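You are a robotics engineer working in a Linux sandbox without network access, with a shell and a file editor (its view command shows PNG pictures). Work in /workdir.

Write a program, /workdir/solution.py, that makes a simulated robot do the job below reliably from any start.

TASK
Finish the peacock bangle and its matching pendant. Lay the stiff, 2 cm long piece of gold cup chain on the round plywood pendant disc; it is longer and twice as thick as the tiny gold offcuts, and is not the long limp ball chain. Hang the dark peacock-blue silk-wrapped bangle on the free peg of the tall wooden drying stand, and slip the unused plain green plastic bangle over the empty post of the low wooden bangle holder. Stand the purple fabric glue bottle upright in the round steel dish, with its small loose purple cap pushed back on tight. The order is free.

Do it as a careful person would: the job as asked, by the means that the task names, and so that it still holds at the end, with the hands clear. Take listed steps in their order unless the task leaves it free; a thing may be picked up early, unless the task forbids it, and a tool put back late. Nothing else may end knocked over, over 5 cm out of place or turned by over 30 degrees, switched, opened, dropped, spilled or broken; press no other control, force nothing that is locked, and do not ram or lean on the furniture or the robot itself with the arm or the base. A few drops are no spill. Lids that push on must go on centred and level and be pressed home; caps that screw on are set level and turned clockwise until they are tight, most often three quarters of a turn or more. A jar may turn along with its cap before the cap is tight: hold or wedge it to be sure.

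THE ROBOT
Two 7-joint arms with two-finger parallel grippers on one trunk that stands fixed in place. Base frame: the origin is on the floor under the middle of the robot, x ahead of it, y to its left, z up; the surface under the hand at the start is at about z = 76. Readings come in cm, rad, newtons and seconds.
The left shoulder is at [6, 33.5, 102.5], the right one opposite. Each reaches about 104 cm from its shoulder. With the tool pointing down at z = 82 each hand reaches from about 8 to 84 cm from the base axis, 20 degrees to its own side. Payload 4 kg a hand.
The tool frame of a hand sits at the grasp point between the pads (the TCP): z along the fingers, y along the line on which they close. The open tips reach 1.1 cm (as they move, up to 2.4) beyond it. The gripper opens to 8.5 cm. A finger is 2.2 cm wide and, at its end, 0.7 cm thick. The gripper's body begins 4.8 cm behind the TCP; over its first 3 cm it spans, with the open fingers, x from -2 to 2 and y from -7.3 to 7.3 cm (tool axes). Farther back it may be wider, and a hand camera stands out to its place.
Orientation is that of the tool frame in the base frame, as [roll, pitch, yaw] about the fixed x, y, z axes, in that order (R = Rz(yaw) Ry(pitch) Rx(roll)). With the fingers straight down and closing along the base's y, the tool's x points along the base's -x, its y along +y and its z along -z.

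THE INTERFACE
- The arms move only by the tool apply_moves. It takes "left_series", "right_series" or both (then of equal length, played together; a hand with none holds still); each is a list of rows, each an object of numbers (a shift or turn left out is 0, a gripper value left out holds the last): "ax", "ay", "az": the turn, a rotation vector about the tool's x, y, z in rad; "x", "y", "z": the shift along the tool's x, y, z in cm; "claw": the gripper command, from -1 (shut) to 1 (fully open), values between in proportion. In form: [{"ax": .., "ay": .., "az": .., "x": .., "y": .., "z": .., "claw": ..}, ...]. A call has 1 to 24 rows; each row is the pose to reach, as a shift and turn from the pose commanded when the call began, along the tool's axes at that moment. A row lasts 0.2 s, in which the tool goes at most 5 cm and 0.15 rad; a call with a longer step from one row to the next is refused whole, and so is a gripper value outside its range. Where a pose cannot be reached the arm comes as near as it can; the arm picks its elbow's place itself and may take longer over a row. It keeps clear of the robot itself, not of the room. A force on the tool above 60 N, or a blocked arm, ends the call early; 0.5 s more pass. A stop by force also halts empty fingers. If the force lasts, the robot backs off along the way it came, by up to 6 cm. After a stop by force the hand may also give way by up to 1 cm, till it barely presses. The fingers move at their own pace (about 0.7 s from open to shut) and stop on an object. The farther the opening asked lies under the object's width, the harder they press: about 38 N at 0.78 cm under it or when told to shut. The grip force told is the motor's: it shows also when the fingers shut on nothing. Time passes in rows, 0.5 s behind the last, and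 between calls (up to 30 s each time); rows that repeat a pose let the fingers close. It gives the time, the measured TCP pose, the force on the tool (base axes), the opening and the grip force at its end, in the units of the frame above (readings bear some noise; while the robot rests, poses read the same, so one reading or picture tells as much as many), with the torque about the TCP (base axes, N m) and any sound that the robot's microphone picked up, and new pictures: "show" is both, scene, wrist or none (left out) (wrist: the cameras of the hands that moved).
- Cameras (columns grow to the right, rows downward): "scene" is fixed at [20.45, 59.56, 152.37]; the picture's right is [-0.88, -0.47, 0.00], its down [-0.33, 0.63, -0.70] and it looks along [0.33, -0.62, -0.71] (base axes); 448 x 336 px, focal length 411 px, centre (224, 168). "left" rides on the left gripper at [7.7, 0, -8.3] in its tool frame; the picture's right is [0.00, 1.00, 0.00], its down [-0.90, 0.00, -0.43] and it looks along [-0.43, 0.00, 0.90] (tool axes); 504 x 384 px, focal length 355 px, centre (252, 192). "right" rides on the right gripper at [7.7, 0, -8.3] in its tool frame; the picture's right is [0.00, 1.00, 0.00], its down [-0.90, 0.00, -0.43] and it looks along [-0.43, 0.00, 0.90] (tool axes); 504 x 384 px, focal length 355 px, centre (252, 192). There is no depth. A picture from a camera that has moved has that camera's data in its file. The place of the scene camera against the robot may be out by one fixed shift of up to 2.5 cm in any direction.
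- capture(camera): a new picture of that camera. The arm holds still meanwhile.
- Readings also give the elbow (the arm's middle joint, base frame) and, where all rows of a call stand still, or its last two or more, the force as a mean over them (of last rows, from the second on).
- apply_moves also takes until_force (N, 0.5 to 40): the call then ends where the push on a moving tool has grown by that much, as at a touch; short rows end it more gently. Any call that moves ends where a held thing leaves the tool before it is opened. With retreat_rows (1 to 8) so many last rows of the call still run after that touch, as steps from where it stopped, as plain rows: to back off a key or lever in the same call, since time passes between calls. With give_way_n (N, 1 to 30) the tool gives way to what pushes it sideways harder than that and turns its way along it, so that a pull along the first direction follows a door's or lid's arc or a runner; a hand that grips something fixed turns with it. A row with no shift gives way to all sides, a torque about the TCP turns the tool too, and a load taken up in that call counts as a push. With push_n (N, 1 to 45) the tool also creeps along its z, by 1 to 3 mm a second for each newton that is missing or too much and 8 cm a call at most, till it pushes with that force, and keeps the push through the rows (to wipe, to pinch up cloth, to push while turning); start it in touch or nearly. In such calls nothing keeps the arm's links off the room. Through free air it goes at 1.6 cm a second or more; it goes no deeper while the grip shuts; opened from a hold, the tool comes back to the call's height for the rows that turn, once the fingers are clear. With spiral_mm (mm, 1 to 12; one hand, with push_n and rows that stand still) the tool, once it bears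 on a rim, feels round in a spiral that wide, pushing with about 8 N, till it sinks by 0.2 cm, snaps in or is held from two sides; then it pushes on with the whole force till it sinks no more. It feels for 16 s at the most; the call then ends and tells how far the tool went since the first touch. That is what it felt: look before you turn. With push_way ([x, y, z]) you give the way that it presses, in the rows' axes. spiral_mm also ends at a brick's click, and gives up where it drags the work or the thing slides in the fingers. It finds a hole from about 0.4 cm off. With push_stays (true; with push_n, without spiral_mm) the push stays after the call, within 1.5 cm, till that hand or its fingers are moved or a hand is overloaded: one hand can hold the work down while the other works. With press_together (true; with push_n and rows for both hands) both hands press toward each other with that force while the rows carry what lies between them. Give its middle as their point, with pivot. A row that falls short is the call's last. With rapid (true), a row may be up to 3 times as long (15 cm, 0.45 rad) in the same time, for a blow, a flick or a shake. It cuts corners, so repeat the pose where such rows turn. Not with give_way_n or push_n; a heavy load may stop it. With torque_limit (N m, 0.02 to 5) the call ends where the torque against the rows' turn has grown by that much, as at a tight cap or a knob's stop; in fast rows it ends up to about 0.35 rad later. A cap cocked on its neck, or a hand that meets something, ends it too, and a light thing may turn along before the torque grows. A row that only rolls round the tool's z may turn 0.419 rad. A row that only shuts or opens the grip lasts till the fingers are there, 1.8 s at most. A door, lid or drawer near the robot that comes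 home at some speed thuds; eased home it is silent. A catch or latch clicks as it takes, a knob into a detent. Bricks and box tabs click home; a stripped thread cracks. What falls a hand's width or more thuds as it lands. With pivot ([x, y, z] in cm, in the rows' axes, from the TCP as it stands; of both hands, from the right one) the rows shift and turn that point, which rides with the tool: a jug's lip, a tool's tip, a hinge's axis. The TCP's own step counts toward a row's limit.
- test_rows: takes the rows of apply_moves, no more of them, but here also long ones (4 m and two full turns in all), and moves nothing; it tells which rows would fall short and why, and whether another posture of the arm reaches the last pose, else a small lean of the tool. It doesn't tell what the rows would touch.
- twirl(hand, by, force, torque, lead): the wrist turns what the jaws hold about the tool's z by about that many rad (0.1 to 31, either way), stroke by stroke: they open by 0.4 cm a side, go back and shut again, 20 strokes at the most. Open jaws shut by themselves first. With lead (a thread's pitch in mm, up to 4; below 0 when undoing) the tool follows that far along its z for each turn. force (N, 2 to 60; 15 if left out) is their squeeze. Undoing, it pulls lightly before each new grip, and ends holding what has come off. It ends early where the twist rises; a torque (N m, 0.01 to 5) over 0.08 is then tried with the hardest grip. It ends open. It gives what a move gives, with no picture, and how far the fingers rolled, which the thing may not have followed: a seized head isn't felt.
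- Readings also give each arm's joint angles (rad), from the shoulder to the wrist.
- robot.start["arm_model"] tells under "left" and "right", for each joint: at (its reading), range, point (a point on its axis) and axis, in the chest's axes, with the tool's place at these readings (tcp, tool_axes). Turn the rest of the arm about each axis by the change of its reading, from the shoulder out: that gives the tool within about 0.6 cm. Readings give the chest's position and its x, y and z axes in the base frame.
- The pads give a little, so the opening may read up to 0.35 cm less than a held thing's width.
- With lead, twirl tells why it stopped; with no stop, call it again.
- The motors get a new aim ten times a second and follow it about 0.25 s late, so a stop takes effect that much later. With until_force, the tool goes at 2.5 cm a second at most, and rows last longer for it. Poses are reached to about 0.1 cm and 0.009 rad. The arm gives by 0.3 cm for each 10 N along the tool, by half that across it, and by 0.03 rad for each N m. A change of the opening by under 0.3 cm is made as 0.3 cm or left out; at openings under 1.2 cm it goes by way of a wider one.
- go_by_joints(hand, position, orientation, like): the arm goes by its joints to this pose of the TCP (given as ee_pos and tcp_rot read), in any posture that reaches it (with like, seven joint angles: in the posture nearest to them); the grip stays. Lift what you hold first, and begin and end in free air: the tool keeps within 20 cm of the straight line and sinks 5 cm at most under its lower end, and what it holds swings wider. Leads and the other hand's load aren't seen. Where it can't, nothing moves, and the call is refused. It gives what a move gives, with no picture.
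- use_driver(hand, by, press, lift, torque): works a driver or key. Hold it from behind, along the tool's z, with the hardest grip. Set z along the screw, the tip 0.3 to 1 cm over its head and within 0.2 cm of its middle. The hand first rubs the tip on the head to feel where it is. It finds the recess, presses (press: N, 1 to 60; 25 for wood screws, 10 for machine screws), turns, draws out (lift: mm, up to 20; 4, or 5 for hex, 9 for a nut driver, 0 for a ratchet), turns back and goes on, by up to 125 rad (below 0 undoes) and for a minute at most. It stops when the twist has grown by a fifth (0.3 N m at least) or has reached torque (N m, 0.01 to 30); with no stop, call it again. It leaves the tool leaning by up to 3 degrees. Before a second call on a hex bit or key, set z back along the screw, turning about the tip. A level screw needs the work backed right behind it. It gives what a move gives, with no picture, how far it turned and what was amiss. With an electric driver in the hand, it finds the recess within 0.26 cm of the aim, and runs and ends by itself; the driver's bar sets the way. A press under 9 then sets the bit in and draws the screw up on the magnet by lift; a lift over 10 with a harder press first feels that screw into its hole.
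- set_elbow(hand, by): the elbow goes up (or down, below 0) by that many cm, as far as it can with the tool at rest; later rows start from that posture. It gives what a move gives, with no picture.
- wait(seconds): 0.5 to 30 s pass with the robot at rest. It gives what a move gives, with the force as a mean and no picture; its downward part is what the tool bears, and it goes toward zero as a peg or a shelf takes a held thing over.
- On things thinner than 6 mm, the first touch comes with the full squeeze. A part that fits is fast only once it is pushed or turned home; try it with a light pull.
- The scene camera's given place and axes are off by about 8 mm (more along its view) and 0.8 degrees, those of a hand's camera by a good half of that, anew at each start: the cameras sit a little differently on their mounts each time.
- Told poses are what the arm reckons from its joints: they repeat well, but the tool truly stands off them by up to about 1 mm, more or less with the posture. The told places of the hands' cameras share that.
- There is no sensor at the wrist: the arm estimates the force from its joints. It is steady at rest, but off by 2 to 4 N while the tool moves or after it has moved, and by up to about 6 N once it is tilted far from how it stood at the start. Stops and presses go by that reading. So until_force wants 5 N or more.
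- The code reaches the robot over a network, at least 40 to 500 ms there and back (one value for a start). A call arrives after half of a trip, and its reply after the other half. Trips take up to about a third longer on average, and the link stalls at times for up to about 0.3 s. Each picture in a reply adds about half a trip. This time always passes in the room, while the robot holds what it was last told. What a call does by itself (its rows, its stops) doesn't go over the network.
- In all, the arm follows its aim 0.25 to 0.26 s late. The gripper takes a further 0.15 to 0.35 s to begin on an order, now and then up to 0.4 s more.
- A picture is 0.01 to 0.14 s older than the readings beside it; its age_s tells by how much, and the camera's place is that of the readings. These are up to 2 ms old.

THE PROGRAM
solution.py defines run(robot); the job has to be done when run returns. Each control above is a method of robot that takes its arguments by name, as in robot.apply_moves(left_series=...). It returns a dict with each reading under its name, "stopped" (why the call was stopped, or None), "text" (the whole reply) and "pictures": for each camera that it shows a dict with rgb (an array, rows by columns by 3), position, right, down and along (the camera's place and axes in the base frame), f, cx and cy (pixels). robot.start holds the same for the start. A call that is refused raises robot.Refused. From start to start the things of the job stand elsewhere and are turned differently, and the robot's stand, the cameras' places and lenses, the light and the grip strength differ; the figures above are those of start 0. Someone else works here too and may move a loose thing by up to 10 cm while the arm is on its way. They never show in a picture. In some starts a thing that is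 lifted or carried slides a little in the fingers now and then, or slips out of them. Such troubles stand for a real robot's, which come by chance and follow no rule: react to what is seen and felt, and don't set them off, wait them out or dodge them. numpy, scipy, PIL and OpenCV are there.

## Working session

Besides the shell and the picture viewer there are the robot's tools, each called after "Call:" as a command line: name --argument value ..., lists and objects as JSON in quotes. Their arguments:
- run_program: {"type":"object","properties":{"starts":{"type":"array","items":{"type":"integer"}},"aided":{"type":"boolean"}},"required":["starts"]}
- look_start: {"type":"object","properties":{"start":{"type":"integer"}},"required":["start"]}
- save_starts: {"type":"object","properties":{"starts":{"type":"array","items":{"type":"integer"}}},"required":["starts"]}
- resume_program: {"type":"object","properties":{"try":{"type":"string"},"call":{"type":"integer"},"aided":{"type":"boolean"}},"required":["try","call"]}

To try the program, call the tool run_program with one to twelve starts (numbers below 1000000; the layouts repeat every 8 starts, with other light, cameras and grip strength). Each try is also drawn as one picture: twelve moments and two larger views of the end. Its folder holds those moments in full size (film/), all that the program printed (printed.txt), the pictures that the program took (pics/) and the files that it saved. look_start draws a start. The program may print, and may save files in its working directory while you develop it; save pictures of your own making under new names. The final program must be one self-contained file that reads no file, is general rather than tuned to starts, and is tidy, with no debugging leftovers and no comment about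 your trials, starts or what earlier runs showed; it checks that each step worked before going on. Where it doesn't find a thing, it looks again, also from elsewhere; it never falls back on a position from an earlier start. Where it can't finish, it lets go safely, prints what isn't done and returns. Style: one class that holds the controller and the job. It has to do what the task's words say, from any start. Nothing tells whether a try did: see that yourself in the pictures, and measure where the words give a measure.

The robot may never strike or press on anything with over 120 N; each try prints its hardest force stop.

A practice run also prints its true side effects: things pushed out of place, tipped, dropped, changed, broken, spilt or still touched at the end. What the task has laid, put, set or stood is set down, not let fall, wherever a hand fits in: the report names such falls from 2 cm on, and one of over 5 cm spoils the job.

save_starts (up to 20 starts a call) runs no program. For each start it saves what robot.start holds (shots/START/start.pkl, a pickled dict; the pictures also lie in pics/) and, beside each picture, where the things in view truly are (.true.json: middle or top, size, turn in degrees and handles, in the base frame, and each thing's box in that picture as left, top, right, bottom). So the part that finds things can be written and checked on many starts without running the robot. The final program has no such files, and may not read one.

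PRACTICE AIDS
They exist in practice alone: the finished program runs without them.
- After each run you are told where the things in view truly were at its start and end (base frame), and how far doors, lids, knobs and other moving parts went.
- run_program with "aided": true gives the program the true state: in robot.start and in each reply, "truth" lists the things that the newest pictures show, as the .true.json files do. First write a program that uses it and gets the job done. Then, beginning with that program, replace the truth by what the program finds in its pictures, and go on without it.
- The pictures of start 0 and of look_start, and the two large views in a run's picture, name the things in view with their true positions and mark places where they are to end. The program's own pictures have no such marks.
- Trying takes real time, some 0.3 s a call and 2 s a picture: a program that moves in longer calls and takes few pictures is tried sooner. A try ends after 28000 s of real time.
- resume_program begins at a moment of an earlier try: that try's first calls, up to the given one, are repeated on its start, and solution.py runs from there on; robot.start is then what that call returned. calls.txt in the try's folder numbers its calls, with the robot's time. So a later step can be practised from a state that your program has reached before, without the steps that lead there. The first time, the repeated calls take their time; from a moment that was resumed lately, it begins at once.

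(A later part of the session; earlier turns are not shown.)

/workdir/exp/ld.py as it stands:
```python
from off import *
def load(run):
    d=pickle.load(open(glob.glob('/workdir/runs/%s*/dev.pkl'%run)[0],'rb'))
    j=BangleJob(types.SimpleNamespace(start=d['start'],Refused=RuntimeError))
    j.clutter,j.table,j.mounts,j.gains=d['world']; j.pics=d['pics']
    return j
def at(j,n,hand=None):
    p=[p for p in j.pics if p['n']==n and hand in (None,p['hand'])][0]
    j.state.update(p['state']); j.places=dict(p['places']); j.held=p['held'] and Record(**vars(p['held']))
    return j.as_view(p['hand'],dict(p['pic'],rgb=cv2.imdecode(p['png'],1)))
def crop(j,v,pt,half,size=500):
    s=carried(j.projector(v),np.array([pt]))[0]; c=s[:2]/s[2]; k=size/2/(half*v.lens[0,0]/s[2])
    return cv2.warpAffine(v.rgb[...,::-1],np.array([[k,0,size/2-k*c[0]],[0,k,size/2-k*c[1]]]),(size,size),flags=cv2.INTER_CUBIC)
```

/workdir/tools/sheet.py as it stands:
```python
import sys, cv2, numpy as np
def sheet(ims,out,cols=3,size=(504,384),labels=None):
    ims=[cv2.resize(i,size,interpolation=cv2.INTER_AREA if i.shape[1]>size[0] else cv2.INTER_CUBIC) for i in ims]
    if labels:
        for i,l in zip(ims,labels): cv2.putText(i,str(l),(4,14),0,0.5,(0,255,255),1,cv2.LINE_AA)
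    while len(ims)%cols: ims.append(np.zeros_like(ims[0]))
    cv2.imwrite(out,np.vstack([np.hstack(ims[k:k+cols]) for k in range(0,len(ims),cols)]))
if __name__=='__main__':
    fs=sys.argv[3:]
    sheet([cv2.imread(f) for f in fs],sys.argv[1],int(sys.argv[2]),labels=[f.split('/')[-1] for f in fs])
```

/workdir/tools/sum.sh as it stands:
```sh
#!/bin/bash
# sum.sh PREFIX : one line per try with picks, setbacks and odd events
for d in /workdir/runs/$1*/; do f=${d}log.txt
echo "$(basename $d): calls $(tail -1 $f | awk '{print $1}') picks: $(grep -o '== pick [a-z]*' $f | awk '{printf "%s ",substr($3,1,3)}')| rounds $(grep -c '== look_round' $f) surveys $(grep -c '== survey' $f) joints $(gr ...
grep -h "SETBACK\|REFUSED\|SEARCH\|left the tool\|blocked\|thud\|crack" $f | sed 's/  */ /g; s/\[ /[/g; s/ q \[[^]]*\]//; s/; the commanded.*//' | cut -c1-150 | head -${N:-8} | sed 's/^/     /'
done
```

Call:
run_program --starts '[41,42,45,48,49,50,51,52]'

```text
start 41: the program ran to its end; ended at 581 s after 303 calls; force stops 0; side effects: none; picture: runs/042_start41/film.png
truly, at the start (base frame, cm): gold cup chain middle [68.7, 22.1, 76.2], turned 163.0 degrees; plywood pendant disc middle [45.3, 21.4, 76.1], turned -78.0 degrees; peacock silk bangle middle [75.1, 19.2, 76.6], turned -90.0 degrees; drying peg top [50.0, -25.5, 92.7], turned -90.0 degrees; plastic bangle middle [73.6, -0.4, 76.6], turned -90.0 degrees; front bangle post top [47.4, 36.0, 77.4], turned -90.0 degrees; fabric glue bottle middle [68.2, 5.3, 77.9], turned 94.0 degrees; steel dish middle [87.7, -12.9, 77.6], turned 57.0 degrees; beaded silk bangle middle [48.2, -14.5, 89.7], turned -90.0 degrees; beaded silk bangle middle [50.6, -14.5, 89.7], turned -90.0 degrees;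 beaded silk bangle middle [53.0, -14.5, 89.7], turned -90.0 degrees; drying stand middle [51.0, -20.0, 84.7], turned -90.0 degrees; plastic bangle middle [56.5, 36.1, 82.9], turned -18.0 degrees; plastic bangle middle [56.7, 35.9, 81.7], turned -36.0 degrees; plastic bangle middle [56.6, 36.1, 80.5], turned -54.0 degrees; glue cap middle [52.0, 6.0, 77.5], turned -90.0 degrees
truly, at the end (base frame, cm): gold cup chain middle [45.3, 21.5, 76.5], turned 165.0 degrees; plywood pendant disc middle [45.3, 21.5, 76.1], turned -78.0 degrees; peacock silk bangle middle [49.8, -25.5, 89.7], turned 89.0 degrees; drying peg top [50.0, -25.5, 92.7], turned -90.0 degrees; plastic bangle middle [47.2, 35.8, 78.0], turned -17.0 degrees; front bangle post top [47.4, 36.0, 77.4], turned -90.0 degrees; fabric glue bottle middle [88.3, -13.5, 84.0], turned -134.0 degrees; steel dish middle [87.8, -13.0, 77.6], turned 58.0 degrees; plastic bangle middle [56.5, 36.0, 82.9], turned -18.0 degrees; plastic bangle middle [56.6, 35.8, 81.7], turned -36.0 degrees; plastic bangle middle [56.5, 36.0, 80.5], turned -54.0 degrees; glue gun switch middle [73.0, -57.1, 79.1], slid to 0.0 (shut 0.0, open 0.8); plastic bangle middle [56.4, 35.8, 79.3], turned -72.0 degrees; plastic bangle middle [56.6, 36.0, 78.1], turned -90.0 degrees; bangle holder middle [52.0, 36.0, 80.6], turned -90.0 degrees; glue gun trigger middle [75.0, -53.8, 77.6], turned to -0.0 degrees (shut 0.0, open 22.0)
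truly, parts that move: glue gun trigger turns from 0 (shut) to 22 (open) degrees: -0 at the start, -0 to -0 on the way, -0 at the end; tweezer leg turns from 0 (shut) to 5 (open) degrees: -0 at the start, -0 to -0 on the way, -0 at the end; red stone drawer slides from 0 (shut) to 105 (open) mm: 0 at the start, 0 to 0 on the way, 0 at the end; gold trim drawer slides from 0 (shut) to 105 (open) mm: 0 at the start, 0 to 0 on the way, 0 at the end; glue gun switch slides from 0 (shut) to 8 (open) mm: 0 at the start, 0 to 0 on the way, 0 at the end
glue cap: it slipped out of the fingers
The job is done.

start 42: the program ran to its end; ended at 628 s after 306 calls; force stops 0; side effects: none; picture: runs/042_start42/film.png
truly, at the start (base frame, cm): gold cup chain middle [47.8, -2.8, 76.2], turned 99.0 degrees; plywood pendant disc middle [45.4, 12.5, 76.1], turned -112.0 degrees; peacock silk bangle middle [80.1, 14.2, 76.6], turned -90.0 degrees; drying peg top [55.0, -30.5, 92.7], turned -90.0 degrees; plastic bangle middle [78.6, -5.4, 76.6], turned -90.0 degrees; front bangle post top [52.4, 31.0, 77.4], turned -90.0 degrees; fabric glue bottle middle [73.2, 0.3, 77.9], turned 94.0 degrees; steel dish middle [96.0, -11.2, 77.6], turned 163.0 degrees; beaded silk bangle middle [53.2, -19.5, 89.7], turned -90.0 degrees; beaded silk bangle middle [55.6, -19.5, 89.7], turned -90.0 degrees; beaded silk bangle middle [58.0, -19.5, 89.7], turned -90.0 degrees; plastic bangle middle [61.5, 31.1, 82.9], turned -18.0 degrees; plastic bangle middle [61.7, 30.9, 81.7], turned -36.0 degrees; drying stand middle [56.0, -25.0, 84.7], turned -90.0 degrees; plastic bangle middle [61.6, 31.1, 80.5], turned -54.0 degrees; bangle holder middle [57.0, 31.0,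 80.6], turned -90.0 degrees
truly, at the end (base frame, cm): gold cup chain middle [45.4, 12.5, 76.5], turned 150.0 degrees; plywood pendant disc middle [45.4, 12.5, 76.1], turned -112.0 degrees; peacock silk bangle middle [54.6, -30.5, 89.7], turned -89.0 degrees; drying peg top [55.0, -30.5, 92.7], turned -90.0 degrees; plastic bangle middle [52.2, 31.0, 78.0], turned -35.0 degrees; front bangle post top [52.4, 31.0, 77.4], turned -90.0 degrees; fabric glue bottle middle [95.9, -10.7, 84.0], turned -96.0 degrees; steel dish middle [96.0, -11.2, 77.6], turned 163.0 degrees; plastic bangle middle [61.4, 31.1, 82.9], turned -18.0 degrees; silk strand middle [68.7, 45.1, 76.1]; plastic bangle middle [61.6, 30.8, 81.7], turned -36.0 degrees; plastic bangle middle [61.5, 31.0, 80.5], turned -54.0 degrees
truly, parts that move: tweezer leg turns from 0 (shut) to 5 (open) degrees: -0 at the start, -0 to -0 on the way, -0 at the end
glue bottle: the right hand was stopped: stopped in row 5 (right hand): the held thing left the tool; the commanded pose is now the measured one
glue bottle: the right hand was stopped: stopped in row 3 (right hand): the held thing left the tool; the commanded pose is now the measured one
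The job is done.

start 45: the program ran to its end; ended at 645 s after 315 calls; force stops 0; side effects: none; picture: runs/042_start45/film.png
truly, at the start (base frame, cm): plywood pendant disc middle [50.1, 22.2, 76.1], turned -3.0 degrees; peacock silk bangle middle [80.1, 19.2, 76.6], turned -90.0 degrees; drying peg top [55.0, -25.5, 92.7], turned -90.0 degrees; plastic bangle middle [78.5, -0.4, 76.6], turned -90.0 degrees; front bangle post top [52.4, 36.0, 77.4], turned -90.0 degrees; fabric glue bottle middle [73.2, 5.3, 77.9], turned 94.0 degrees; steel dish middle [93.2, -8.5, 77.6], turned -83.0 degrees; beaded silk bangle middle [53.2, -14.5, 89.7], turned -90.0 degrees; beaded silk bangle middle [55.6, -14.5, 89.7], turned -90.0 degrees; beaded silk bangle middle [58.0, -14.5, 89.7], turned -90.0 degrees; drying stand middle [56.0, -20.0, 84.7], turned -90.0 degrees; glue cap middle [57.0, 6.0, 77.5], turned -90.0 degrees; plastic bangle middle [61.5, 36.1, 82.9], turned -18.0 degrees; plastic bangle middle [61.7, 35.8, 81.7], turned -36.0 degrees; plastic bangle middle [61.6, 36.0, 80.5], turned -54.0 degrees; bangle holder middle [57.0, 36.0, 80.6], turned -90.0 degrees
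truly, at the end (base frame, cm): gold cup chain middle [50.2, 22.3, 76.5], turned -15.0 degrees; plywood pendant disc middle [50.1, 22.3, 76.1], turned -3.0 degrees; peacock silk bangle middle [54.7, -25.5, 89.7], turned -88.0 degrees; drying peg top [55.0, -25.5, 92.7], turned -90.0 degrees; plastic bangle middle [52.4, 35.9, 78.0], turned -18.0 degrees; front bangle post top [52.3, 36.0, 77.4], turned -90.0 degrees; fabric glue bottle middle [93.0, -8.1, 84.0], turned -90.0 degrees; steel dish middle [93.2, -8.5, 77.6], turned -83.0 degrees; plastic bangle middle [61.3, 36.1, 82.8], turned -18.0 degrees; plastic bangle middle [61.5, 35.8, 81.6], turned -36.0 degrees; plastic bangle middle [61.4, 36.0, 80.4], turned -54.0 degrees; silk strand middle [68.7, 50.1, 76.1]; plastic bangle middle [61.3, 35.8, 79.2], turned -72.0 degrees; bangle holder middle [56.9, 36.0, 80.5], turned -90.0 degrees; plastic bangle middle [61.5, 36.0, 78.0], turned -90.0 degrees; glue gun switch middle [78.0, -57.1, 79.1], slid to 0.0 (shut 0.0, open 0.8)
truly, parts that move: tweezer leg turns from 0 (shut) to 5 (open) degrees: -0 at the start, -0 to -0 on the way, -0 at the end; glue gun switch slides from 0 (shut) to 8 (open) mm: 0 at the start, 0 to 0 on the way, 0 at the end
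cup chain: it slipped out of the fingers
cup chain: it is not where it was
The job is done.

start 48: the program ran to its end; ended at 903 s after 400 calls; force stops 0; side effects: none; picture: runs/042_start48/film.png
truly, at the start (base frame, cm): gold cup chain middle [38.6, -6.3, 76.2], turned -48.0 degrees; plywood pendant disc middle [38.7, 14.1, 76.1], turned 116.0 degrees; peacock silk bangle middle [75.1, 9.2, 76.6], turned -90.0 degrees; drying peg top [50.0, -35.5, 92.7], turned -90.0 degrees; plastic bangle middle [73.6, -10.4, 76.6], turned -90.0 degrees; front bangle post top [47.4, 26.0, 77.4], turned -90.0 degrees; fabric glue bottle middle [68.2, -4.7, 77.9], turned 94.0 degrees; steel dish middle [91.0, -20.3, 77.6], turned 58.0 degrees; beaded silk bangle middle [48.2, -24.5, 89.7], turned -90.0 degrees; beaded silk bangle middle [50.6, -24.5, 89.7], turned -90.0 degrees; beaded silk bangle middle [53.0, -24.5, 89.7], turned -90.0 degrees; plastic bangle middle [56.5, 26.1, 82.9], turned -18.0 degrees; plastic bangle middle [56.7, 25.9, 81.7], turned -36.0 degrees; plastic bangle middle [56.6, 26.1, 80.5], turned -54.0 degrees; glue cap middle [52.0, -4.0, 77.5], turned -90.0 degrees; plastic bangle middle [56.4, 25.8, 79.3], turned -72.0 degrees
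truly, at the end (base frame, cm): gold cup chain middle [38.6, 14.2, 76.5], turned -30.0 degrees; plywood pendant disc middle [38.7, 14.0, 76.1], turned 116.0 degrees; peacock silk bangle middle [49.6, -35.5, 89.7], turned -88.0 degrees; drying peg top [50.0, -35.5, 92.7], turned -90.0 degrees; plastic bangle middle [47.2, 26.1, 78.0], turned -126.0 degrees; front bangle post top [47.3, 26.0, 77.4], turned -90.0 degrees; fabric glue bottle middle [91.0, -20.2, 84.0], turned -134.0 degrees; steel dish middle [91.0, -20.3, 77.6], turned 58.0 degrees; beaded silk bangle middle [50.6, -24.5, 89.7], turned -90.0 degrees; beaded silk bangle middle [48.2, -24.5, 89.7], turned -90.0 degrees; beaded silk bangle middle [53.0, -24.5, 89.7], turned -90.0 degrees; kitchen scale middle [73.5, 67.5, 76.9], turned -90.0 degrees; glue gun trigger middle [75.0, -63.8, 77.6], turned to -0.0 degrees (shut 0.0, open 22.0); silk strand middle [63.7, 40.1, 76.1]; silicone mat middle [74.0, -64.0, 76.2], turned -90.0 degrees; hot glue gun middle [73.9, -62.6, 77.6], turned -90.0 degrees
truly, parts that move: glue gun trigger turns from 0 (shut) to 22 (open) degrees: -0 at the start, -0 to -0 on the way, -0 at the end; tweezer leg turns from 0 (shut) to 5 (open) degrees: -0 at the start, -0 to -0 on the way, -0 at the end; red stone drawer slides from 0 (shut) to 105 (open) mm: 0 at the start, 0 to 0 on the way, 0 at the end
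glue cap: it slipped out of the fingers
green bangle: the right hand was stopped: stopped in row 18 (right hand): the held thing left the tool; the commanded pose is now the measured one
cup chain: it slipped out of the fingers
cup chain: it slipped out of the fingers
The job is done.

start 49: the program ran to its end; ended at 1712 s after 1026 calls; force stops 0; side effects: none; picture: runs/042_start49/film.png
truly, at the start (base frame, cm): gold cup chain middle [68.7, 22.1, 76.2], turned 163.0 degrees; plywood pendant disc middle [45.3, 21.4, 76.1], turned -78.0 degrees; peacock silk bangle middle [75.1, 19.2, 76.6], turned -90.0 degrees; drying peg top [50.0, -25.5, 92.7], turned -90.0 degrees; plastic bangle middle [73.5, -0.4, 76.6], turned -90.0 degrees; front bangle post top [47.4, 36.0, 77.4], turned -90.0 degrees; fabric glue bottle middle [68.2, 5.3, 77.9], turned 94.0 degrees; steel dish middle [87.7, -12.9, 77.6], turned 57.0 degrees; beaded silk bangle middle [48.2, -14.5, 89.7], turned -90.0 degrees; beaded silk bangle middle [50.6, -14.5, 89.7], turned -90.0 degrees; beaded silk bangle middle [53.0, -14.5, 89.7], turned -90.0 degrees; plastic bangle middle [56.5, 36.1, 82.9], turned -18.0 degrees; plastic bangle middle [56.7, 35.8, 81.7], turned -36.0 degrees; plastic bangle middle [56.6, 36.0, 80.5], turned -54.0 degrees; plastic bangle middle [56.4, 35.8, 79.3], turned -72.0 degrees; bangle holder middle [52.0, 36.0, 80.6], turned -90.0 degrees
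truly, at the end (base frame, cm): gold cup chain middle [45.3, 21.3, 76.5], turned 165.0 degrees; plywood pendant disc middle [45.3, 21.4, 76.1], turned -78.0 degrees; plastic bangle middle [47.1, 36.0, 78.0], turned -18.0 degrees; fabric glue bottle middle [87.7, -13.2, 84.0], turned -135.0 degrees; steel dish middle [87.7, -12.9, 77.6], turned 57.0 degrees; plastic bangle middle [56.4, 36.1, 82.8], turned -18.0 degrees; plastic bangle middle [56.6, 35.8, 81.6], turned -36.0 degrees; silk strand middle [63.7, 50.1, 76.1]; plastic bangle middle [56.5, 36.0, 80.4], turned -54.0 degrees; glue gun switch middle [73.0, -57.1, 79.1], slid to 0.0 (shut 0.0, open 0.8); plastic bangle middle [56.3, 35.8, 79.2], turned -72.0 degrees; plastic bangle middle [56.5, 36.0, 78.0], turned -90.0 degrees; bangle holder middle [51.9, 36.0, 80.5], turned -90.0 degrees; silk strand middle [70.0, 47.9, 76.1]; glue gun trigger middle [75.0, -53.8, 77.6], turned to -0.0 degrees (shut 0.0, open 22.0); hot glue gun middle [73.9, -52.6, 77.6], turned -90.0 degrees
truly, parts that move: glue gun trigger turns from 0 (shut) to 22 (open) degrees: -0 at the start, -0 to -0 on the way, -0 at the end; tweezer leg turns from 0 (shut) to 5 (open) degrees: -0 at the start, -0 to -0 on the way, -0 at the end; red stone drawer slides from 0 (shut) to 105 (open) mm: 0 at the start, 0 to 0 on the way, 0 at the end; glue gun switch slides from 0 (shut) to 8 (open) mm: 0 at the start, 0 to 0 on the way, 0 at the end
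glue cap: it slipped out of the fingers
glue cap: it slipped out of the fingers
glue cap: the glue cap is not to be found
glue cap: the glue cap is not to be found
glue cap: the glue cap is not to be found
glue cap: the glue cap is not to be found
glue cap: the glue cap is not to be found
peacock bangle: it slipped out of the fingers
cup chain: it is not where it was
glue cap: the glue cap is not to be found
glue cap: the glue cap is not to be found
glue cap: the glue cap is not to be found
glue cap: the glue cap is not to be found
glue cap: the glue cap is not to be found
glue cap: the glue cap is not to be found
glue cap: the glue cap is not to be found
glue cap: the glue cap is not to be found
glue cap: the glue cap is not to be found
glue cap: the glue cap is not to be found
glue cap: the glue cap is not to be found
glue cap: the glue cap is not to be found
glue cap: the glue cap is not to be found
glue cap: the glue cap is not to be found
Not done: glue cap

start 50: the program ran to its end; ended at 994 s after 495 calls; force stops 0; side effects: none; picture: runs/042_start50/film.png
truly, at the start (base frame, cm): gold cup chain middle [47.8, -2.8, 76.2], turned 99.0 degrees; plywood pendant disc middle [45.4, 12.5, 76.1], turned -112.0 degrees; peacock silk bangle middle [80.1, 14.2, 76.6], turned -90.0 degrees; drying peg top [55.0, -30.5, 92.7], turned -90.0 degrees; plastic bangle middle [78.5, -5.4, 76.6], turned -90.0 degrees; front bangle post top [52.4, 31.0, 77.4], turned -90.0 degrees; fabric glue bottle middle [73.2, 0.3, 77.9], turned 94.0 degrees; steel dish middle [96.0, -11.2, 77.6], turned 163.0 degrees; beaded silk bangle middle [53.2, -19.5, 89.7], turned -90.0 degrees; beaded silk bangle middle [55.6, -19.5, 89.7], turned -90.0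 degrees; beaded silk bangle middle [58.0, -19.5, 89.7], turned -90.0 degrees; plastic bangle middle [61.5, 31.1, 82.9], turned -18.0 degrees; plastic bangle middle [61.7, 30.8, 81.7], turned -36.0 degrees; plastic bangle middle [61.6, 31.0, 80.5], turned -54.0 degrees; plastic bangle middle [61.4, 30.8, 79.3], turned -72.0 degrees; bangle holder middle [57.0, 31.0, 80.6], turned -90.0 degrees
truly, at the end (base frame, cm): gold cup chain middle [45.4, 12.7, 76.5], turned 45.0 degrees; plywood pendant disc middle [45.3, 12.5, 76.1], turned -112.0 degrees; peacock silk bangle middle [54.7, -30.5, 89.7], turned -89.0 degrees; drying peg top [55.0, -30.5, 92.7], turned -90.0 degrees; plastic bangle middle [52.2, 30.9, 78.0], turned -19.0 degrees; front bangle post top [52.4, 31.0, 77.4], turned -90.0 degrees; fabric glue bottle middle [95.9, -10.8, 84.0], turned -90.0 degrees; steel dish middle [96.0, -11.2, 77.6], turned 163.0 degrees; plastic bangle middle [61.4, 31.0, 82.9], turned -18.0 degrees; silk strand middle [68.7, 45.1, 76.1]; plastic bangle middle [61.6, 30.8, 81.7], turned -36.0 degrees; plastic bangle middle [61.5, 31.0, 80.5], turned -54.0 degrees
truly, parts that move: tweezer leg turns from 0 (shut) to 5 (open) degrees: -0 at the start, -0 to -0 on the way, -0 at the end
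glue cap: it slipped out of the fingers
glue cap: no hand can get at it
glue cap: no hand can get at it
glue cap: no hand can get at it
glue cap: no hand can get at it
glue cap: no hand can get at it
glue cap: no hand can get at it
cup chain: it slipped out of the fingers
glue cap: no hand can get at it
glue cap: no hand can get at it
glue cap: no hand can get at it
glue cap: no hand can get at it
glue cap: no hand can get at it
glue cap: no hand can get at it
glue cap: no hand can get at it
glue cap: no hand can get at it
glue cap: no hand can get at it
glue cap: no hand can get at it
glue cap: no hand can get at it
glue cap: no hand can get at it
glue cap: no hand can get at it
glue cap: no hand can get at it
Not done: glue cap

start 51: the program ran to its end; ended at 523 s after 268 calls; force stops 0; side effects: none; picture: runs/042_start51/film.png
truly, at the start (base frame, cm): gold cup chain middle [36.8, 11.5, 76.2], turned 170.0 degrees; plywood pendant disc middle [47.7, 13.9, 76.1], turned 152.0 degrees; peacock silk bangle middle [75.1, 14.2, 76.6], turned -90.0 degrees; drying peg top [50.0, -30.5, 92.7], turned -90.0 degrees; plastic bangle middle [73.5, -5.4, 76.6], turned -90.0 degrees; front bangle post top [47.4, 31.0, 77.4], turned -90.0 degrees; fabric glue bottle middle [68.2, 0.3, 77.9], turned 94.0 degrees; steel dish middle [91.4, -18.2, 77.6], turned 161.0 degrees; beaded silk bangle middle [48.2, -19.5, 89.7], turned -90.0 degrees; beaded silk bangle middle [50.6, -19.5, 89.7], turned -90.0 degrees; beaded silk bangle middle [53.0, -19.5, 89.7], turned -90.0 degrees; plastic bangle middle [56.5, 31.1, 82.9], turned -18.0 degrees; plastic bangle middle [56.7, 30.8, 81.7], turned -36.0 degrees; glue cap middle [52.0, 1.0, 77.5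], turned -90.0 degrees; drying stand middle [51.0, -25.0, 84.7], turned -90.0 degrees; plastic bangle middle [56.6, 31.0, 80.5], turned -54.0 degrees
truly, at the end (base frame, cm): gold cup chain middle [47.8, 13.7, 76.5], turned 150.0 degrees; plywood pendant disc middle [47.7, 13.9, 76.1], turned 153.0 degrees; peacock silk bangle middle [49.4, -30.5, 89.7], turned -94.0 degrees; drying peg top [50.0, -30.5, 92.7], turned -90.0 degrees; plastic bangle middle [47.2, 30.9, 78.0], turned -31.0 degrees; front bangle post top [47.4, 31.0, 77.4], turned -90.0 degrees; fabric glue bottle middle [91.4, -18.3, 84.0], turned -88.0 degrees; steel dish middle [91.4, -18.2, 77.6], turned 161.0 degrees; glue gun switch middle [73.0, -62.1, 79.1], slid to 0.0 (shut 0.0, open 0.8); plastic bangle middle [56.5, 31.0, 82.9], turned -18.0 degrees; glue gun trigger middle [75.0, -58.8, 77.6], turned to -0.0 degrees (shut 0.0, open 22.0); plastic bangle middle [56.6, 30.8, 81.7], turned -36.0 degrees; hot glue gun middle [73.9, -57.6, 77.6], turned -90.0 degrees; silicone mat middle [74.0, -59.0, 76.2], turned -90.0 degrees; plastic bangle middle [56.5, 31.0, 80.5], turned -54.0 degrees; plastic bangle middle [56.4, 30.8, 79.3], turned -72.0 degrees
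truly, parts that move: glue gun trigger turns from 0 (shut) to 22 (open) degrees: -0 at the start, -0 to -0 on the way, -0 at the end; tweezer leg turns from 0 (shut) to 5 (open) degrees: -0 at the start, -0 to -0 on the way, -0 at the end; red stone drawer slides from 0 (shut) to 105 (open) mm: 0 at the start, 0 to 0 on the way, 0 at the end; gold trim drawer slides from 0 (shut) to 105 (open) mm: 0 at the start, 0 to 0 on the way, 0 at the end; glue stick slides from 0 (shut) to 55 (open) mm: 0 at the start, 0 to 0 on the way, 0 at the end; glue gun switch slides from 0 (shut) to 8 (open) mm: 0 at the start, 0 to 0 on the way, 0 at the end
The job is done.

start 52: the program ran to its end; ended at 701 s after 357 calls; force stops 0; side effects: none; picture: runs/042_start52/film.png
truly, at the start (base frame, cm): gold cup chain middle [66.4, 5.7, 76.2], turned 51.0 degrees; plywood pendant disc middle [42.3, 8.9, 76.1], turned -38.0 degrees; peacock silk bangle middle [70.1, 14.2, 76.6], turned -90.0 degrees; drying peg top [45.0, -30.5, 92.7], turned -90.0 degrees; plastic bangle middle [68.5, -5.4, 76.6], turned -90.0 degrees; front bangle post top [42.4, 31.0, 77.4], turned -90.0 degrees; fabric glue bottle middle [63.2, 0.3, 77.9], turned 94.0 degrees; steel dish middle [81.4, -12.5, 77.6], turned -84.0 degrees; beaded silk bangle middle [43.2, -19.5, 89.7], turned -90.0 degrees; beaded silk bangle middle [45.6, -19.5, 89.7], turned -90.0 degrees; beaded silk bangle middle [48.0, -19.5, 89.7], turned -90.0 degrees; plastic bangle middle [51.5, 31.1, 82.9], turned -18.0 degrees; plastic bangle middle [51.7, 30.8, 81.7], turned -36.0 degrees; plastic bangle middle [51.6, 31.0, 80.5], turned -54.0 degrees; plastic bangle middle [51.4, 30.8, 79.3],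 turned -72.0 degrees; plastic bangle middle [51.6, 31.0, 78.1], turned -90.0 degrees
truly, at the end (base frame, cm): gold cup chain middle [42.5, 8.9, 76.5], turned -30.0 degrees; plywood pendant disc middle [42.3, 8.9, 76.1], turned -38.0 degrees; peacock silk bangle middle [44.5, -30.5, 89.7], turned -89.0 degrees; drying peg top [45.0, -30.5, 92.7], turned -90.0 degrees; plastic bangle middle [42.1, 30.9, 78.0], turned -19.0 degrees; front bangle post top [42.3, 30.9, 77.4], turned -90.0 degrees; fabric glue bottle middle [81.6, -12.6, 84.0], turned -135.0 degrees; steel dish middle [81.5, -12.5, 77.6], turned -84.0 degrees; glue gun switch middle [68.0, -62.1, 79.1], slid to 0.0 (shut 0.0, open 0.8); silk strand middle [58.7, 45.1, 76.1]; glue gun trigger middle [70.0, -58.8, 77.6], turned to -0.0 degrees (shut 0.0, open 22.0); hot glue gun middle [68.9, -57.6, 77.6], turned -90.0 degrees; silicone mat middle [69.0, -59.0, 76.2], turned -90.0 degrees; plastic bangle middle [51.4, 30.9, 82.9], turned -18.0 degrees; kitchen scale middle [68.5, 72.5, 76.9], turned -90.0 degrees; glue stick middle [73.0, -65.0, 77.6], slid to 0.0 (shut 0.0, open 5.5)
truly, parts that move: tweezer leg turns from 0 (shut) to 5 (open) degrees: -0 at the start, -0 to -0 on the way, -0 at the end; red stone drawer slides from 0 (shut) to 105 (open) mm: 0 at the start, 0 to 0 on the way, 0 at the end; gold trim drawer slides from 0 (shut) to 105 (open) mm: 0 at the start, 0 to 0 on the way, 0 at the end; glue gun trigger turns from 0 (shut) to 22 (open) degrees: -0 at the start, -0 to -0 on the way, -0 at the end; glue gun switch slides from 0 (shut) to 8 (open) mm: 0 at the start, 0 to 0 on the way, 0 at the end; glue stick slides from 0 (shut) to 55 (open) mm: 0 at the start, 0 to 0 on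 the way, 0 at the end
peacock bangle: the arm did not follow
peacock bangle: it found no way there; nothing moved
peacock bangle: it found no way there; nothing moved
The job is done.
```

```bash
cd /workdir; N=4 tools/sum.sh 042; grep -n "cap" runs/042_start49/log.txt | head -40 | cut -c1-170
```

```text
042_start41: calls 303 picks: bot cap cap gre pea cha | rounds 3 surveys 1 joints 2 76.02
     122 220 . r 21 [57.03 4.43 82.41] hd41 t47 w0.00 g20.0 F [1 0 0] e132 STOP stopped in row 5 (right hand): the held thing left the tool
     122 220 SETBACK glue cap it slipped out of the fingers
042_start42: calls 306 picks: bot bot cap gre pea cha | rounds 4 surveys 1 joints 3 75.99
      81 147 . r 5 [73.03 0.29 82.17] hd5 t33f w2.76 g1.7 F [1 -1 -1] e127 STOP stopped in row 5 (right hand): the held thing left the tool
      81 147 SETBACK glue bottle the right hand was stopped: stopped in row 5 (right hand): the held thing left the tool
      84 150 . r 21 [73.06 0.26 88.76] hd5 t33f w0.00 g19.9 F [0 -2 -2] e130 STOP stopped in row 3 (right hand): the held thing left the tool
      84 150 SETBACK glue bottle the right hand was stopped: stopped in row 3 (right hand): the held thing left the tool
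042_start45: calls 315 picks: bot cap gre pea cha cha cha | rounds 4 surveys 1 joints 2 76.03
     245 515 . l 20 [51.76 22.9 81.56] hd-85 t7 w0.00 g32.3 F [0 -1 0] e136 STOP stopped in row 18 (left hand): the held thing left the tool
     245 515 SETBACK cup chain it slipped out of the fingers
     263 550 SETBACK cup chain it is not where it was
042_start48: calls 400 picks: bot cap cap gre gre pea cha cha cha | rounds 6 surveys 1 joints 4 75.94
     119 246 . r 21 [55.81 -10.08 82.1 ] hd2 t55 w0.00 g28.7 F [-1 2 -1] e130 STOP stopped in row 7 (right hand): the held thing left the tool
     119 246 SETBACK glue cap it slipped out of the fingers
     208 451 . r 21 [60.06 3.05 81.35] hd21 t32 w2.20 g2.0 F [0 0 -2] e132 STOP stopped in row 18 (right hand): the held thing left the tool
     208 451 SETBACK green bangle the right hand was stopped: stopped in row 18 (right hand): the held thing left the tool
042_start49: calls 1026 picks: bot cap cap gre pea pea cha cha | rounds 28 surveys 7 joints 14 75.92
     123 230 . r 21 [63.06 3.23 82.23] hd37 t46 w0.00 g16.4 F [1 1 -3] e127 STOP stopped in row 10 (right hand): the held thing left the tool
     123 230 SETBACK glue cap it slipped out of the fingers
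     158 312 . r 21 [80.23 -10.25 91.07] hd18 t55 w0.00 g17.2 F [0 -1 -3] e126 STOP stopped in row 21 (right hand): the held thing left the tool
     158 312 SETBACK glue cap it slipped out of the fingers
042_start50: calls 495 picks: bot cap gre pea cha cha | rounds 27 surveys 1 joints 1 76.07
     118 257 . r 15 [83.89 -8.32 86.67] hd15 t55 w0.00 g21.5 F [0 -1 -2] e126 STOP stopped in row 3 (right hand): the held thing left the tool
     118 257 SETBACK glue cap it slipped out of the fingers
     130 280 SETBACK glue cap no hand can get at it
     141 299 SETBACK glue cap no hand can get at it
042_start51: calls 268 picks: bot cap gre pea cha | rounds 2 surveys 1 joints 2 76.02
042_start52: calls 357 picks: bot cap gre pea pea cha | rounds 3 surveys 1 joints 5 76.03
     204 446 SETBACK peacock bangle the arm did not follow
     229 461 REFUSED go_by_joints it found no way there; nothing moved
     229 461 SETBACK peacock bangle it found no way there; nothing moved
     254 479 REFUSED go_by_joints it found no way there; nothing moved
38: 70    97 FIT cap  [51.93  6.03 77.42] ax [0. 0. 1.] d [0. 0. 0.] 0deg m0.88 v1.00 c0.00
83:103   178 PLAN cap ('right', np.float64(0.4))
84:103   178 == pick cap
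93:115   207 FIT cap  [51.87  5.95 77.42] ax [0. 0. 1.] d [-0.06 -0.08  0.  ] 0deg m0.88 v0.99 c0.00
96:118   211 FIT cap  [51.89  5.97 77.42] ax [0. 0. 1.] d [0.02 0.02 0.  ] 0deg m0.94 v0.96 c0.04
101:121   216 == put cap
103:123   230 SETBACK glue cap it slipped out of the fingers
122:141   262 FIT cap  [60.93  4.78 77.42] ax [0. 0. 1.] d [0. 0. 0.] 0deg m0.85 v1.00 c0.00
123:141   262 PLAN cap ('right', np.float64(0.1))
124:141   262 == pick cap
131:150   286 FIT cap  [60.88  4.72 77.42] ax [0. 0. 1.] d [-0.05 -0.06  0.  ] 0deg m0.88 v1.00 c0.00
134:153   290 FIT cap  [60.87  4.73 77.42] ax [0. 0. 1.] d [-0.02  0.    0.  ] 0deg m0.91 v0.97 c0.00
139:156   294 == put cap
141:158   312 SETBACK glue cap it slipped out of the fingers
157:172   338 SEARCH cap not found
193:240   434 SEARCH cap not found
201:240   434 SETBACK glue cap the glue cap is not to be found
219:256   466 SEARCH cap not found
257:326   566 SEARCH cap not found
265:326   566 SETBACK glue cap the glue cap is not to be found
283:342   597 SEARCH cap not found
285:342   597 SETBACK glue cap the glue cap is not to be found
300:355   618 SEARCH cap not found
301:355   618 SETBACK glue cap the glue cap is not to be found
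316:368   636 SEARCH cap not found
317:368   636 SETBACK glue cap the glue cap is not to be found
505:543  1004 SEARCH cap not found
541:612  1102 SEARCH cap not found
546:612  1102 SETBACK glue cap the glue cap is not to be found
561:628  1130 SEARCH cap not found
596:696  1221 SEARCH cap not found
601:696  1221 SETBACK glue cap the glue cap is not to be found
616:712  1249 SEARCH cap not found
617:712  1249 SETBACK glue cap the glue cap is not to be found
629:725  1268 SEARCH cap not found
630:725  1268 SETBACK glue cap the glue cap is not to be found
642:738  1287 SEARCH cap not found
643:738  1287 SETBACK glue cap the glue cap is not to be found
655:751  1306 SEARCH cap not found
656:751  1306 SETBACK glue cap the glue cap is not to be found
```

```bash
cd /workdir; cat tools/lg.sh; cat tools/fs.py; grep -n "cap" runs/042_start50/log.txt | head -24 | cut -c1-170
```

```text
#!/bin/bash
# lg.sh RUN [from [to]] : condensed log ; V=1 shows moves too
f=$(ls -d /workdir/runs/$1*/ | head -1)log.txt
awk -v a=${2:-0} -v b=${3:-99999} -v V=${V:-0} '$1>=a && $1<=b && (V==1 || $3!="." || /STOP|heard|short/)' $f | sed 's/np.float64//; s/<run_path>.//; s/stopped in row \([0-9]*\) ([a-z]* hand): the force on the tool changed by as much as was asked.*/r\1 touch/; s/  */ /g; s/\[ /[/g; s/ \]/]/g' | cut -c1-${W:-170}
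import sys,glob,subprocess
run=glob.glob('/workdir/runs/%s*'%sys.argv[1])[0]
fs=[sorted(glob.glob(run+'/fits/%s*'%a))[0] for a in sys.argv[2:]]
subprocess.run(['python3','/workdir/tools/sheet.py','/workdir/view/a.png','3']+fs)
36: 68   116 FIT cap  [57.    1.16 77.57] ax [0. 0. 1.] d [0. 0. 0.] 0deg m0.87 v1.00 c0.00
81:101   208 PLAN cap ('right', np.float64(0.3))
82:101   208 == pick cap
88:109   229 FIT cap  [56.92  0.98 77.57] ax [0. 0. 1.] d [-0.09 -0.18  0.  ] 0deg m0.87 v1.00 c0.00
91:112   234 FIT cap  [56.92  0.95 77.57] ax [0. 0. 1.] d [-0.   -0.03  0.  ] 0deg m0.91 v0.95 c0.01
96:115   240 == put cap
99:118   257 SETBACK glue cap it slipped out of the fingers
113:130   280 FIT cap  [87.21 -5.23 76.64] ax [ 0.25  0.96 -0.09] d [0. 0. 0.] 0deg m0.89 v1.00 c0.07
114:130   280 PLAN cap None
115:130   280 PLAN cap None
116:130   280 SETBACK glue cap no hand can get at it
129:141   299 FIT cap  [87.16 -5.35 76.64] ax [-0.2  -0.97 -0.09] d [0. 0. 0.] 0deg m0.85 v1.00 c0.13
130:141   299 PLAN cap None
131:141   299 PLAN cap None
132:141   299 SETBACK glue cap no hand can get at it
145:152   318 FIT cap  [87.2  -5.23 76.64] ax [ 0.24  0.97 -0.09] d [0. 0. 0.] 0deg m0.91 v1.00 c0.07
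146:152   318 PLAN cap None
147:152   318 PLAN cap None
148:152   318 SETBACK glue cap no hand can get at it
161:163   338 FIT cap  [87.18 -5.35 76.64] ax [-0.21 -0.97 -0.09] d [0. 0. 0.] 0deg m0.85 v1.00 c0.13
162:163   338 PLAN cap None
163:163   338 PLAN cap None
164:163   338 SETBACK glue cap no hand can get at it
177:174   357 FIT cap  [87.19 -5.24 76.64] ax [ 0.25  0.96 -0.09] d [0. 0. 0.] 0deg m0.91 v1.00 c0.07
```

```bash
cd /workdir; ls runs/042_start49 runs/042_start49/pics | head -20; V=1 W=150 tools/lg.sh 042_start49 153 174; cat tools/sheet.py; cat exp/off.py
```

```text
runs/042_start49:
calls.txt
dev.pkl
film
film.png
fits
log.txt
pics
printed.txt
solution.py

runs/042_start49/pics:
000_left.json
000_left.png
000_right.json
000_right.png
000_scene.json
000_scene.png
014_left.json
014_left.png
153 290 FIT cap [60.87 4.73 77.42] ax [0. 0. 1.] d [-0.02 0. 0.] 0deg m0.91 v0.97 c0.00
154 292 . r 3 [59.69 4.06 79.11] hd30 t55 w2.48 g0.2 F [0 0 0] q [1.3 1.2 1. 2. 0.4 -0.9 -1.1] e117 
155 293 . r 1 [59.69 4.06 79.11] hd30 t55 w1.15 g21.0 F [0 0 0] q [1.3 1.2 1. 2. 0.4 -0.9 -1.1] e117 
155 293 == lift 
156 294 . r 5 [59.67 4.02 82.09] hd30 t55 w1.15 g20.7 F [0 -1 -3] q [1.3 1.1 1. 2. 0.5 -0.8 -1.1] e121 
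156 294 == put cap
158 312 . r 21 [80.23 -10.25 91.07] hd18 t55 w0.00 g17.2 F [0 -1 -3] q [0.8 1. 0.9 1.6 1. -0.6 -1.5] e126 STOP stopped in row 21 (right hand): the hel
158 312 SETBACK glue cap it slipped out of the fingers
159 313 == look_round 
160 315 . r 1 [80.23 -10.25 91.08] hd18 t55 w8.50 g0.0 F [0 -1 -3] q [0.8 1. 0.9 1.6 1. -0.6 -1.5] e126 
162 322 . r 20 [69.76 -3.01 104.3] hd-30 t40 w8.50 g0.0 F [0 0 -3] q [0.7 0.8 0. 0.9 0.7 1.3 -1.4] e132 
165 327 . r 21 [74.1 -19.12 104.28] hd52 t35 w8.50 g0.0 F [3 -1 -2] q [-0.4 0.8 -0.9 1.1 0.2 1. 0.6] e132 
166 329 . r 5 [74.7 -21.69 104.31] hd60 t40 w8.50 g0.0 F [2 0 -2] q [-0.5 0.9 -1. 1. 0.2 1.1 0.9] e129 
167 331 set_elbow r 0 [74.72 -21.56 104.3] hd60 t40 w8.50 g0.1 F [2 0 -2] q [-0.2 0.8 -0.3 1. -0.4 1.1 1.2] e133 
170 336 . r 21 [70.48 -5.42 104.31] hd-22 t35 w8.50 g0.0 F [0 -1 -3] q [0.9 0.8 0.6 1. 0.1 1.1 -0.9] e133 
171 338 . r 5 [69.75 -3.07 104.34] hd-30 t40 w8.50 g0.1 F [-1 0 -3] q [1. 0.8 0.7 0.9 0.1 1.1 -1.1] e130 
172 338 FIT green [73.51 -0.36 76.52] ax [0. 0. 1.] d [-0.04 -0. 0.] 0deg m0.91 v1.00 c0.00
172 338 FIT peacock [75.03 19.47 76.52] ax [0. 0. 1.] d [-0.02 0.07 0.] 0deg m0.61 v0.35 c0.01
172 338 FIT stand [50.82 -20.03 84.67] ax [1. 0. 0.] d [0. 0. 0.] 0deg m0.00 v0.00 c0.00
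172 338 FIT holder [51.87 35.93 80.47] ax [1. 0. 0.] d [0. 0. 0.] 0deg m0.00 v0.00 c0.00
172 338 FIT dish [87.53 -12.92 77.97] ax [0. 0. 1.] d [-0.08 0.14 0.] 0deg m0.96 v0.60 c0.03
172 338 FIT disc [45.18 21.45 76.07] ax [0. 0. 1.] d [0. 0. 0.] 0deg m0.00 v0.00 c0.00
172 338 FIT chain [68.61 22.24 76.1] ax [-0.95 0.31 0.] d [-0.02 0.06 0.] 0deg m0.15 v1.00 c0.00
172 338 SEARCH cap not found
172 338 SEARCH chain not found
172 338 == survey 
174 345 . r 21 [52.53 -51.78 111.93] hd-29 t23 w8.50 g0.0 F [1 1 -2] q [0.3 0.2 0.8 1.5 -0.1 1.1 -0.] e144 
import sys, cv2, numpy as np
def sheet(ims,out,cols=3,size=(504,384),labels=None):
    ims=[cv2.resize(i,size,interpolation=cv2.INTER_AREA if i.shape[1]>size[0] else cv2.INTER_CUBIC) for i in ims]
    if labels:
        for i,l in zip(ims,labels): cv2.putText(i,str(l),(4,14),0,0.5,(0,255,255),1,cv2.LINE_AA)
    while len(ims)%cols: ims.append(np.zeros_like(ims[0]))
    cv2.imwrite(out,np.vstack([np.hstack(ims[k:k+cols]) for k in range(0,len(ims),cols)]))
if __name__=='__main__':
    fs=sys.argv[3:]
    sheet([cv2.imread(f) for f in fs],sys.argv[1],int(sys.argv[2]),labels=[f.split('/')[-1] for f in fs])
"""offline harness: build a BangleJob from a logged run"""
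import sys,pickle,time,glob,numpy as np,cv2,types
np.set_printoptions(precision=2,suppress=True,linewidth=170)
import os
src=''.join(open(f).read() for f in sorted(glob.glob('/workdir/src/[0-9]*.py')))
open('/workdir/exp/_sol.py','w').write(src)
sys.path.insert(0,'/workdir/exp')
from _sol import *
import _sol as S
def job_from(path):
    L=pickle.load(open(path,'rb')); j=BangleJob(types.SimpleNamespace(start=L['start']))
    V=[j.as_view(h,L['start']['pictures'][h]) for h in HANDS]
    return j,V+more(j,path)
def more(j,path):
    V=[]
    for d in pickle.load(open(path,'rb'))['log']:
        if d['cam']=='scene' or d['tag']: continue
        j.state.update({k:v for k,v in d.items() if k not in('pic','cam','tag')}); V.append(j.as_view(d['cam'],d['pic'])); V[-1].state=dict(j.state)
    return V
def overlay(j,v,parts,im=None,col=(0,255,255)):
    im=v.rgb[...,::-1].copy() if im is None else im
    m=j.cover(v,parts).astype(np.uint8); cs,_=cv2.findContours(m,cv2.RETR_LIST,cv2.CHAIN_APPROX_NONE); cv2.drawContours(im,cs,-1,col,1); return im
def sheet(ims,cols,out='/workdir/view/a.png',scale=1):
    ims=list(ims)+[np.zeros_like(ims[0])]*(-len(ims)%cols)
    im=np.vstack([np.hstack(ims[i:i+cols]) for i in range(0,len(ims),cols)])
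    cv2.imwrite(out,cv2.resize(im,None,fx=scale,fy=scale,interpolation=cv2.INTER_AREA))
```

```bash
cd /workdir/exp; cat > d3.py <<'E'
from ld import *
ims=[]
for run,lo,hi,pt,half in (('042_start49',158,173,[84,-11,77],20),('042_start50',118,131,[88,-7,77],16)):
    j=load(run)
    ims.append(np.hstack([crop(j,at(j,p['n'],p['hand']),pt,half,520) for p in j.pics if lo<p['n']<hi][:3]))
cv2.imwrite('../view/a.png',np.vstack(ims))
E
python3 d3.py
```

```text
(no output)
```

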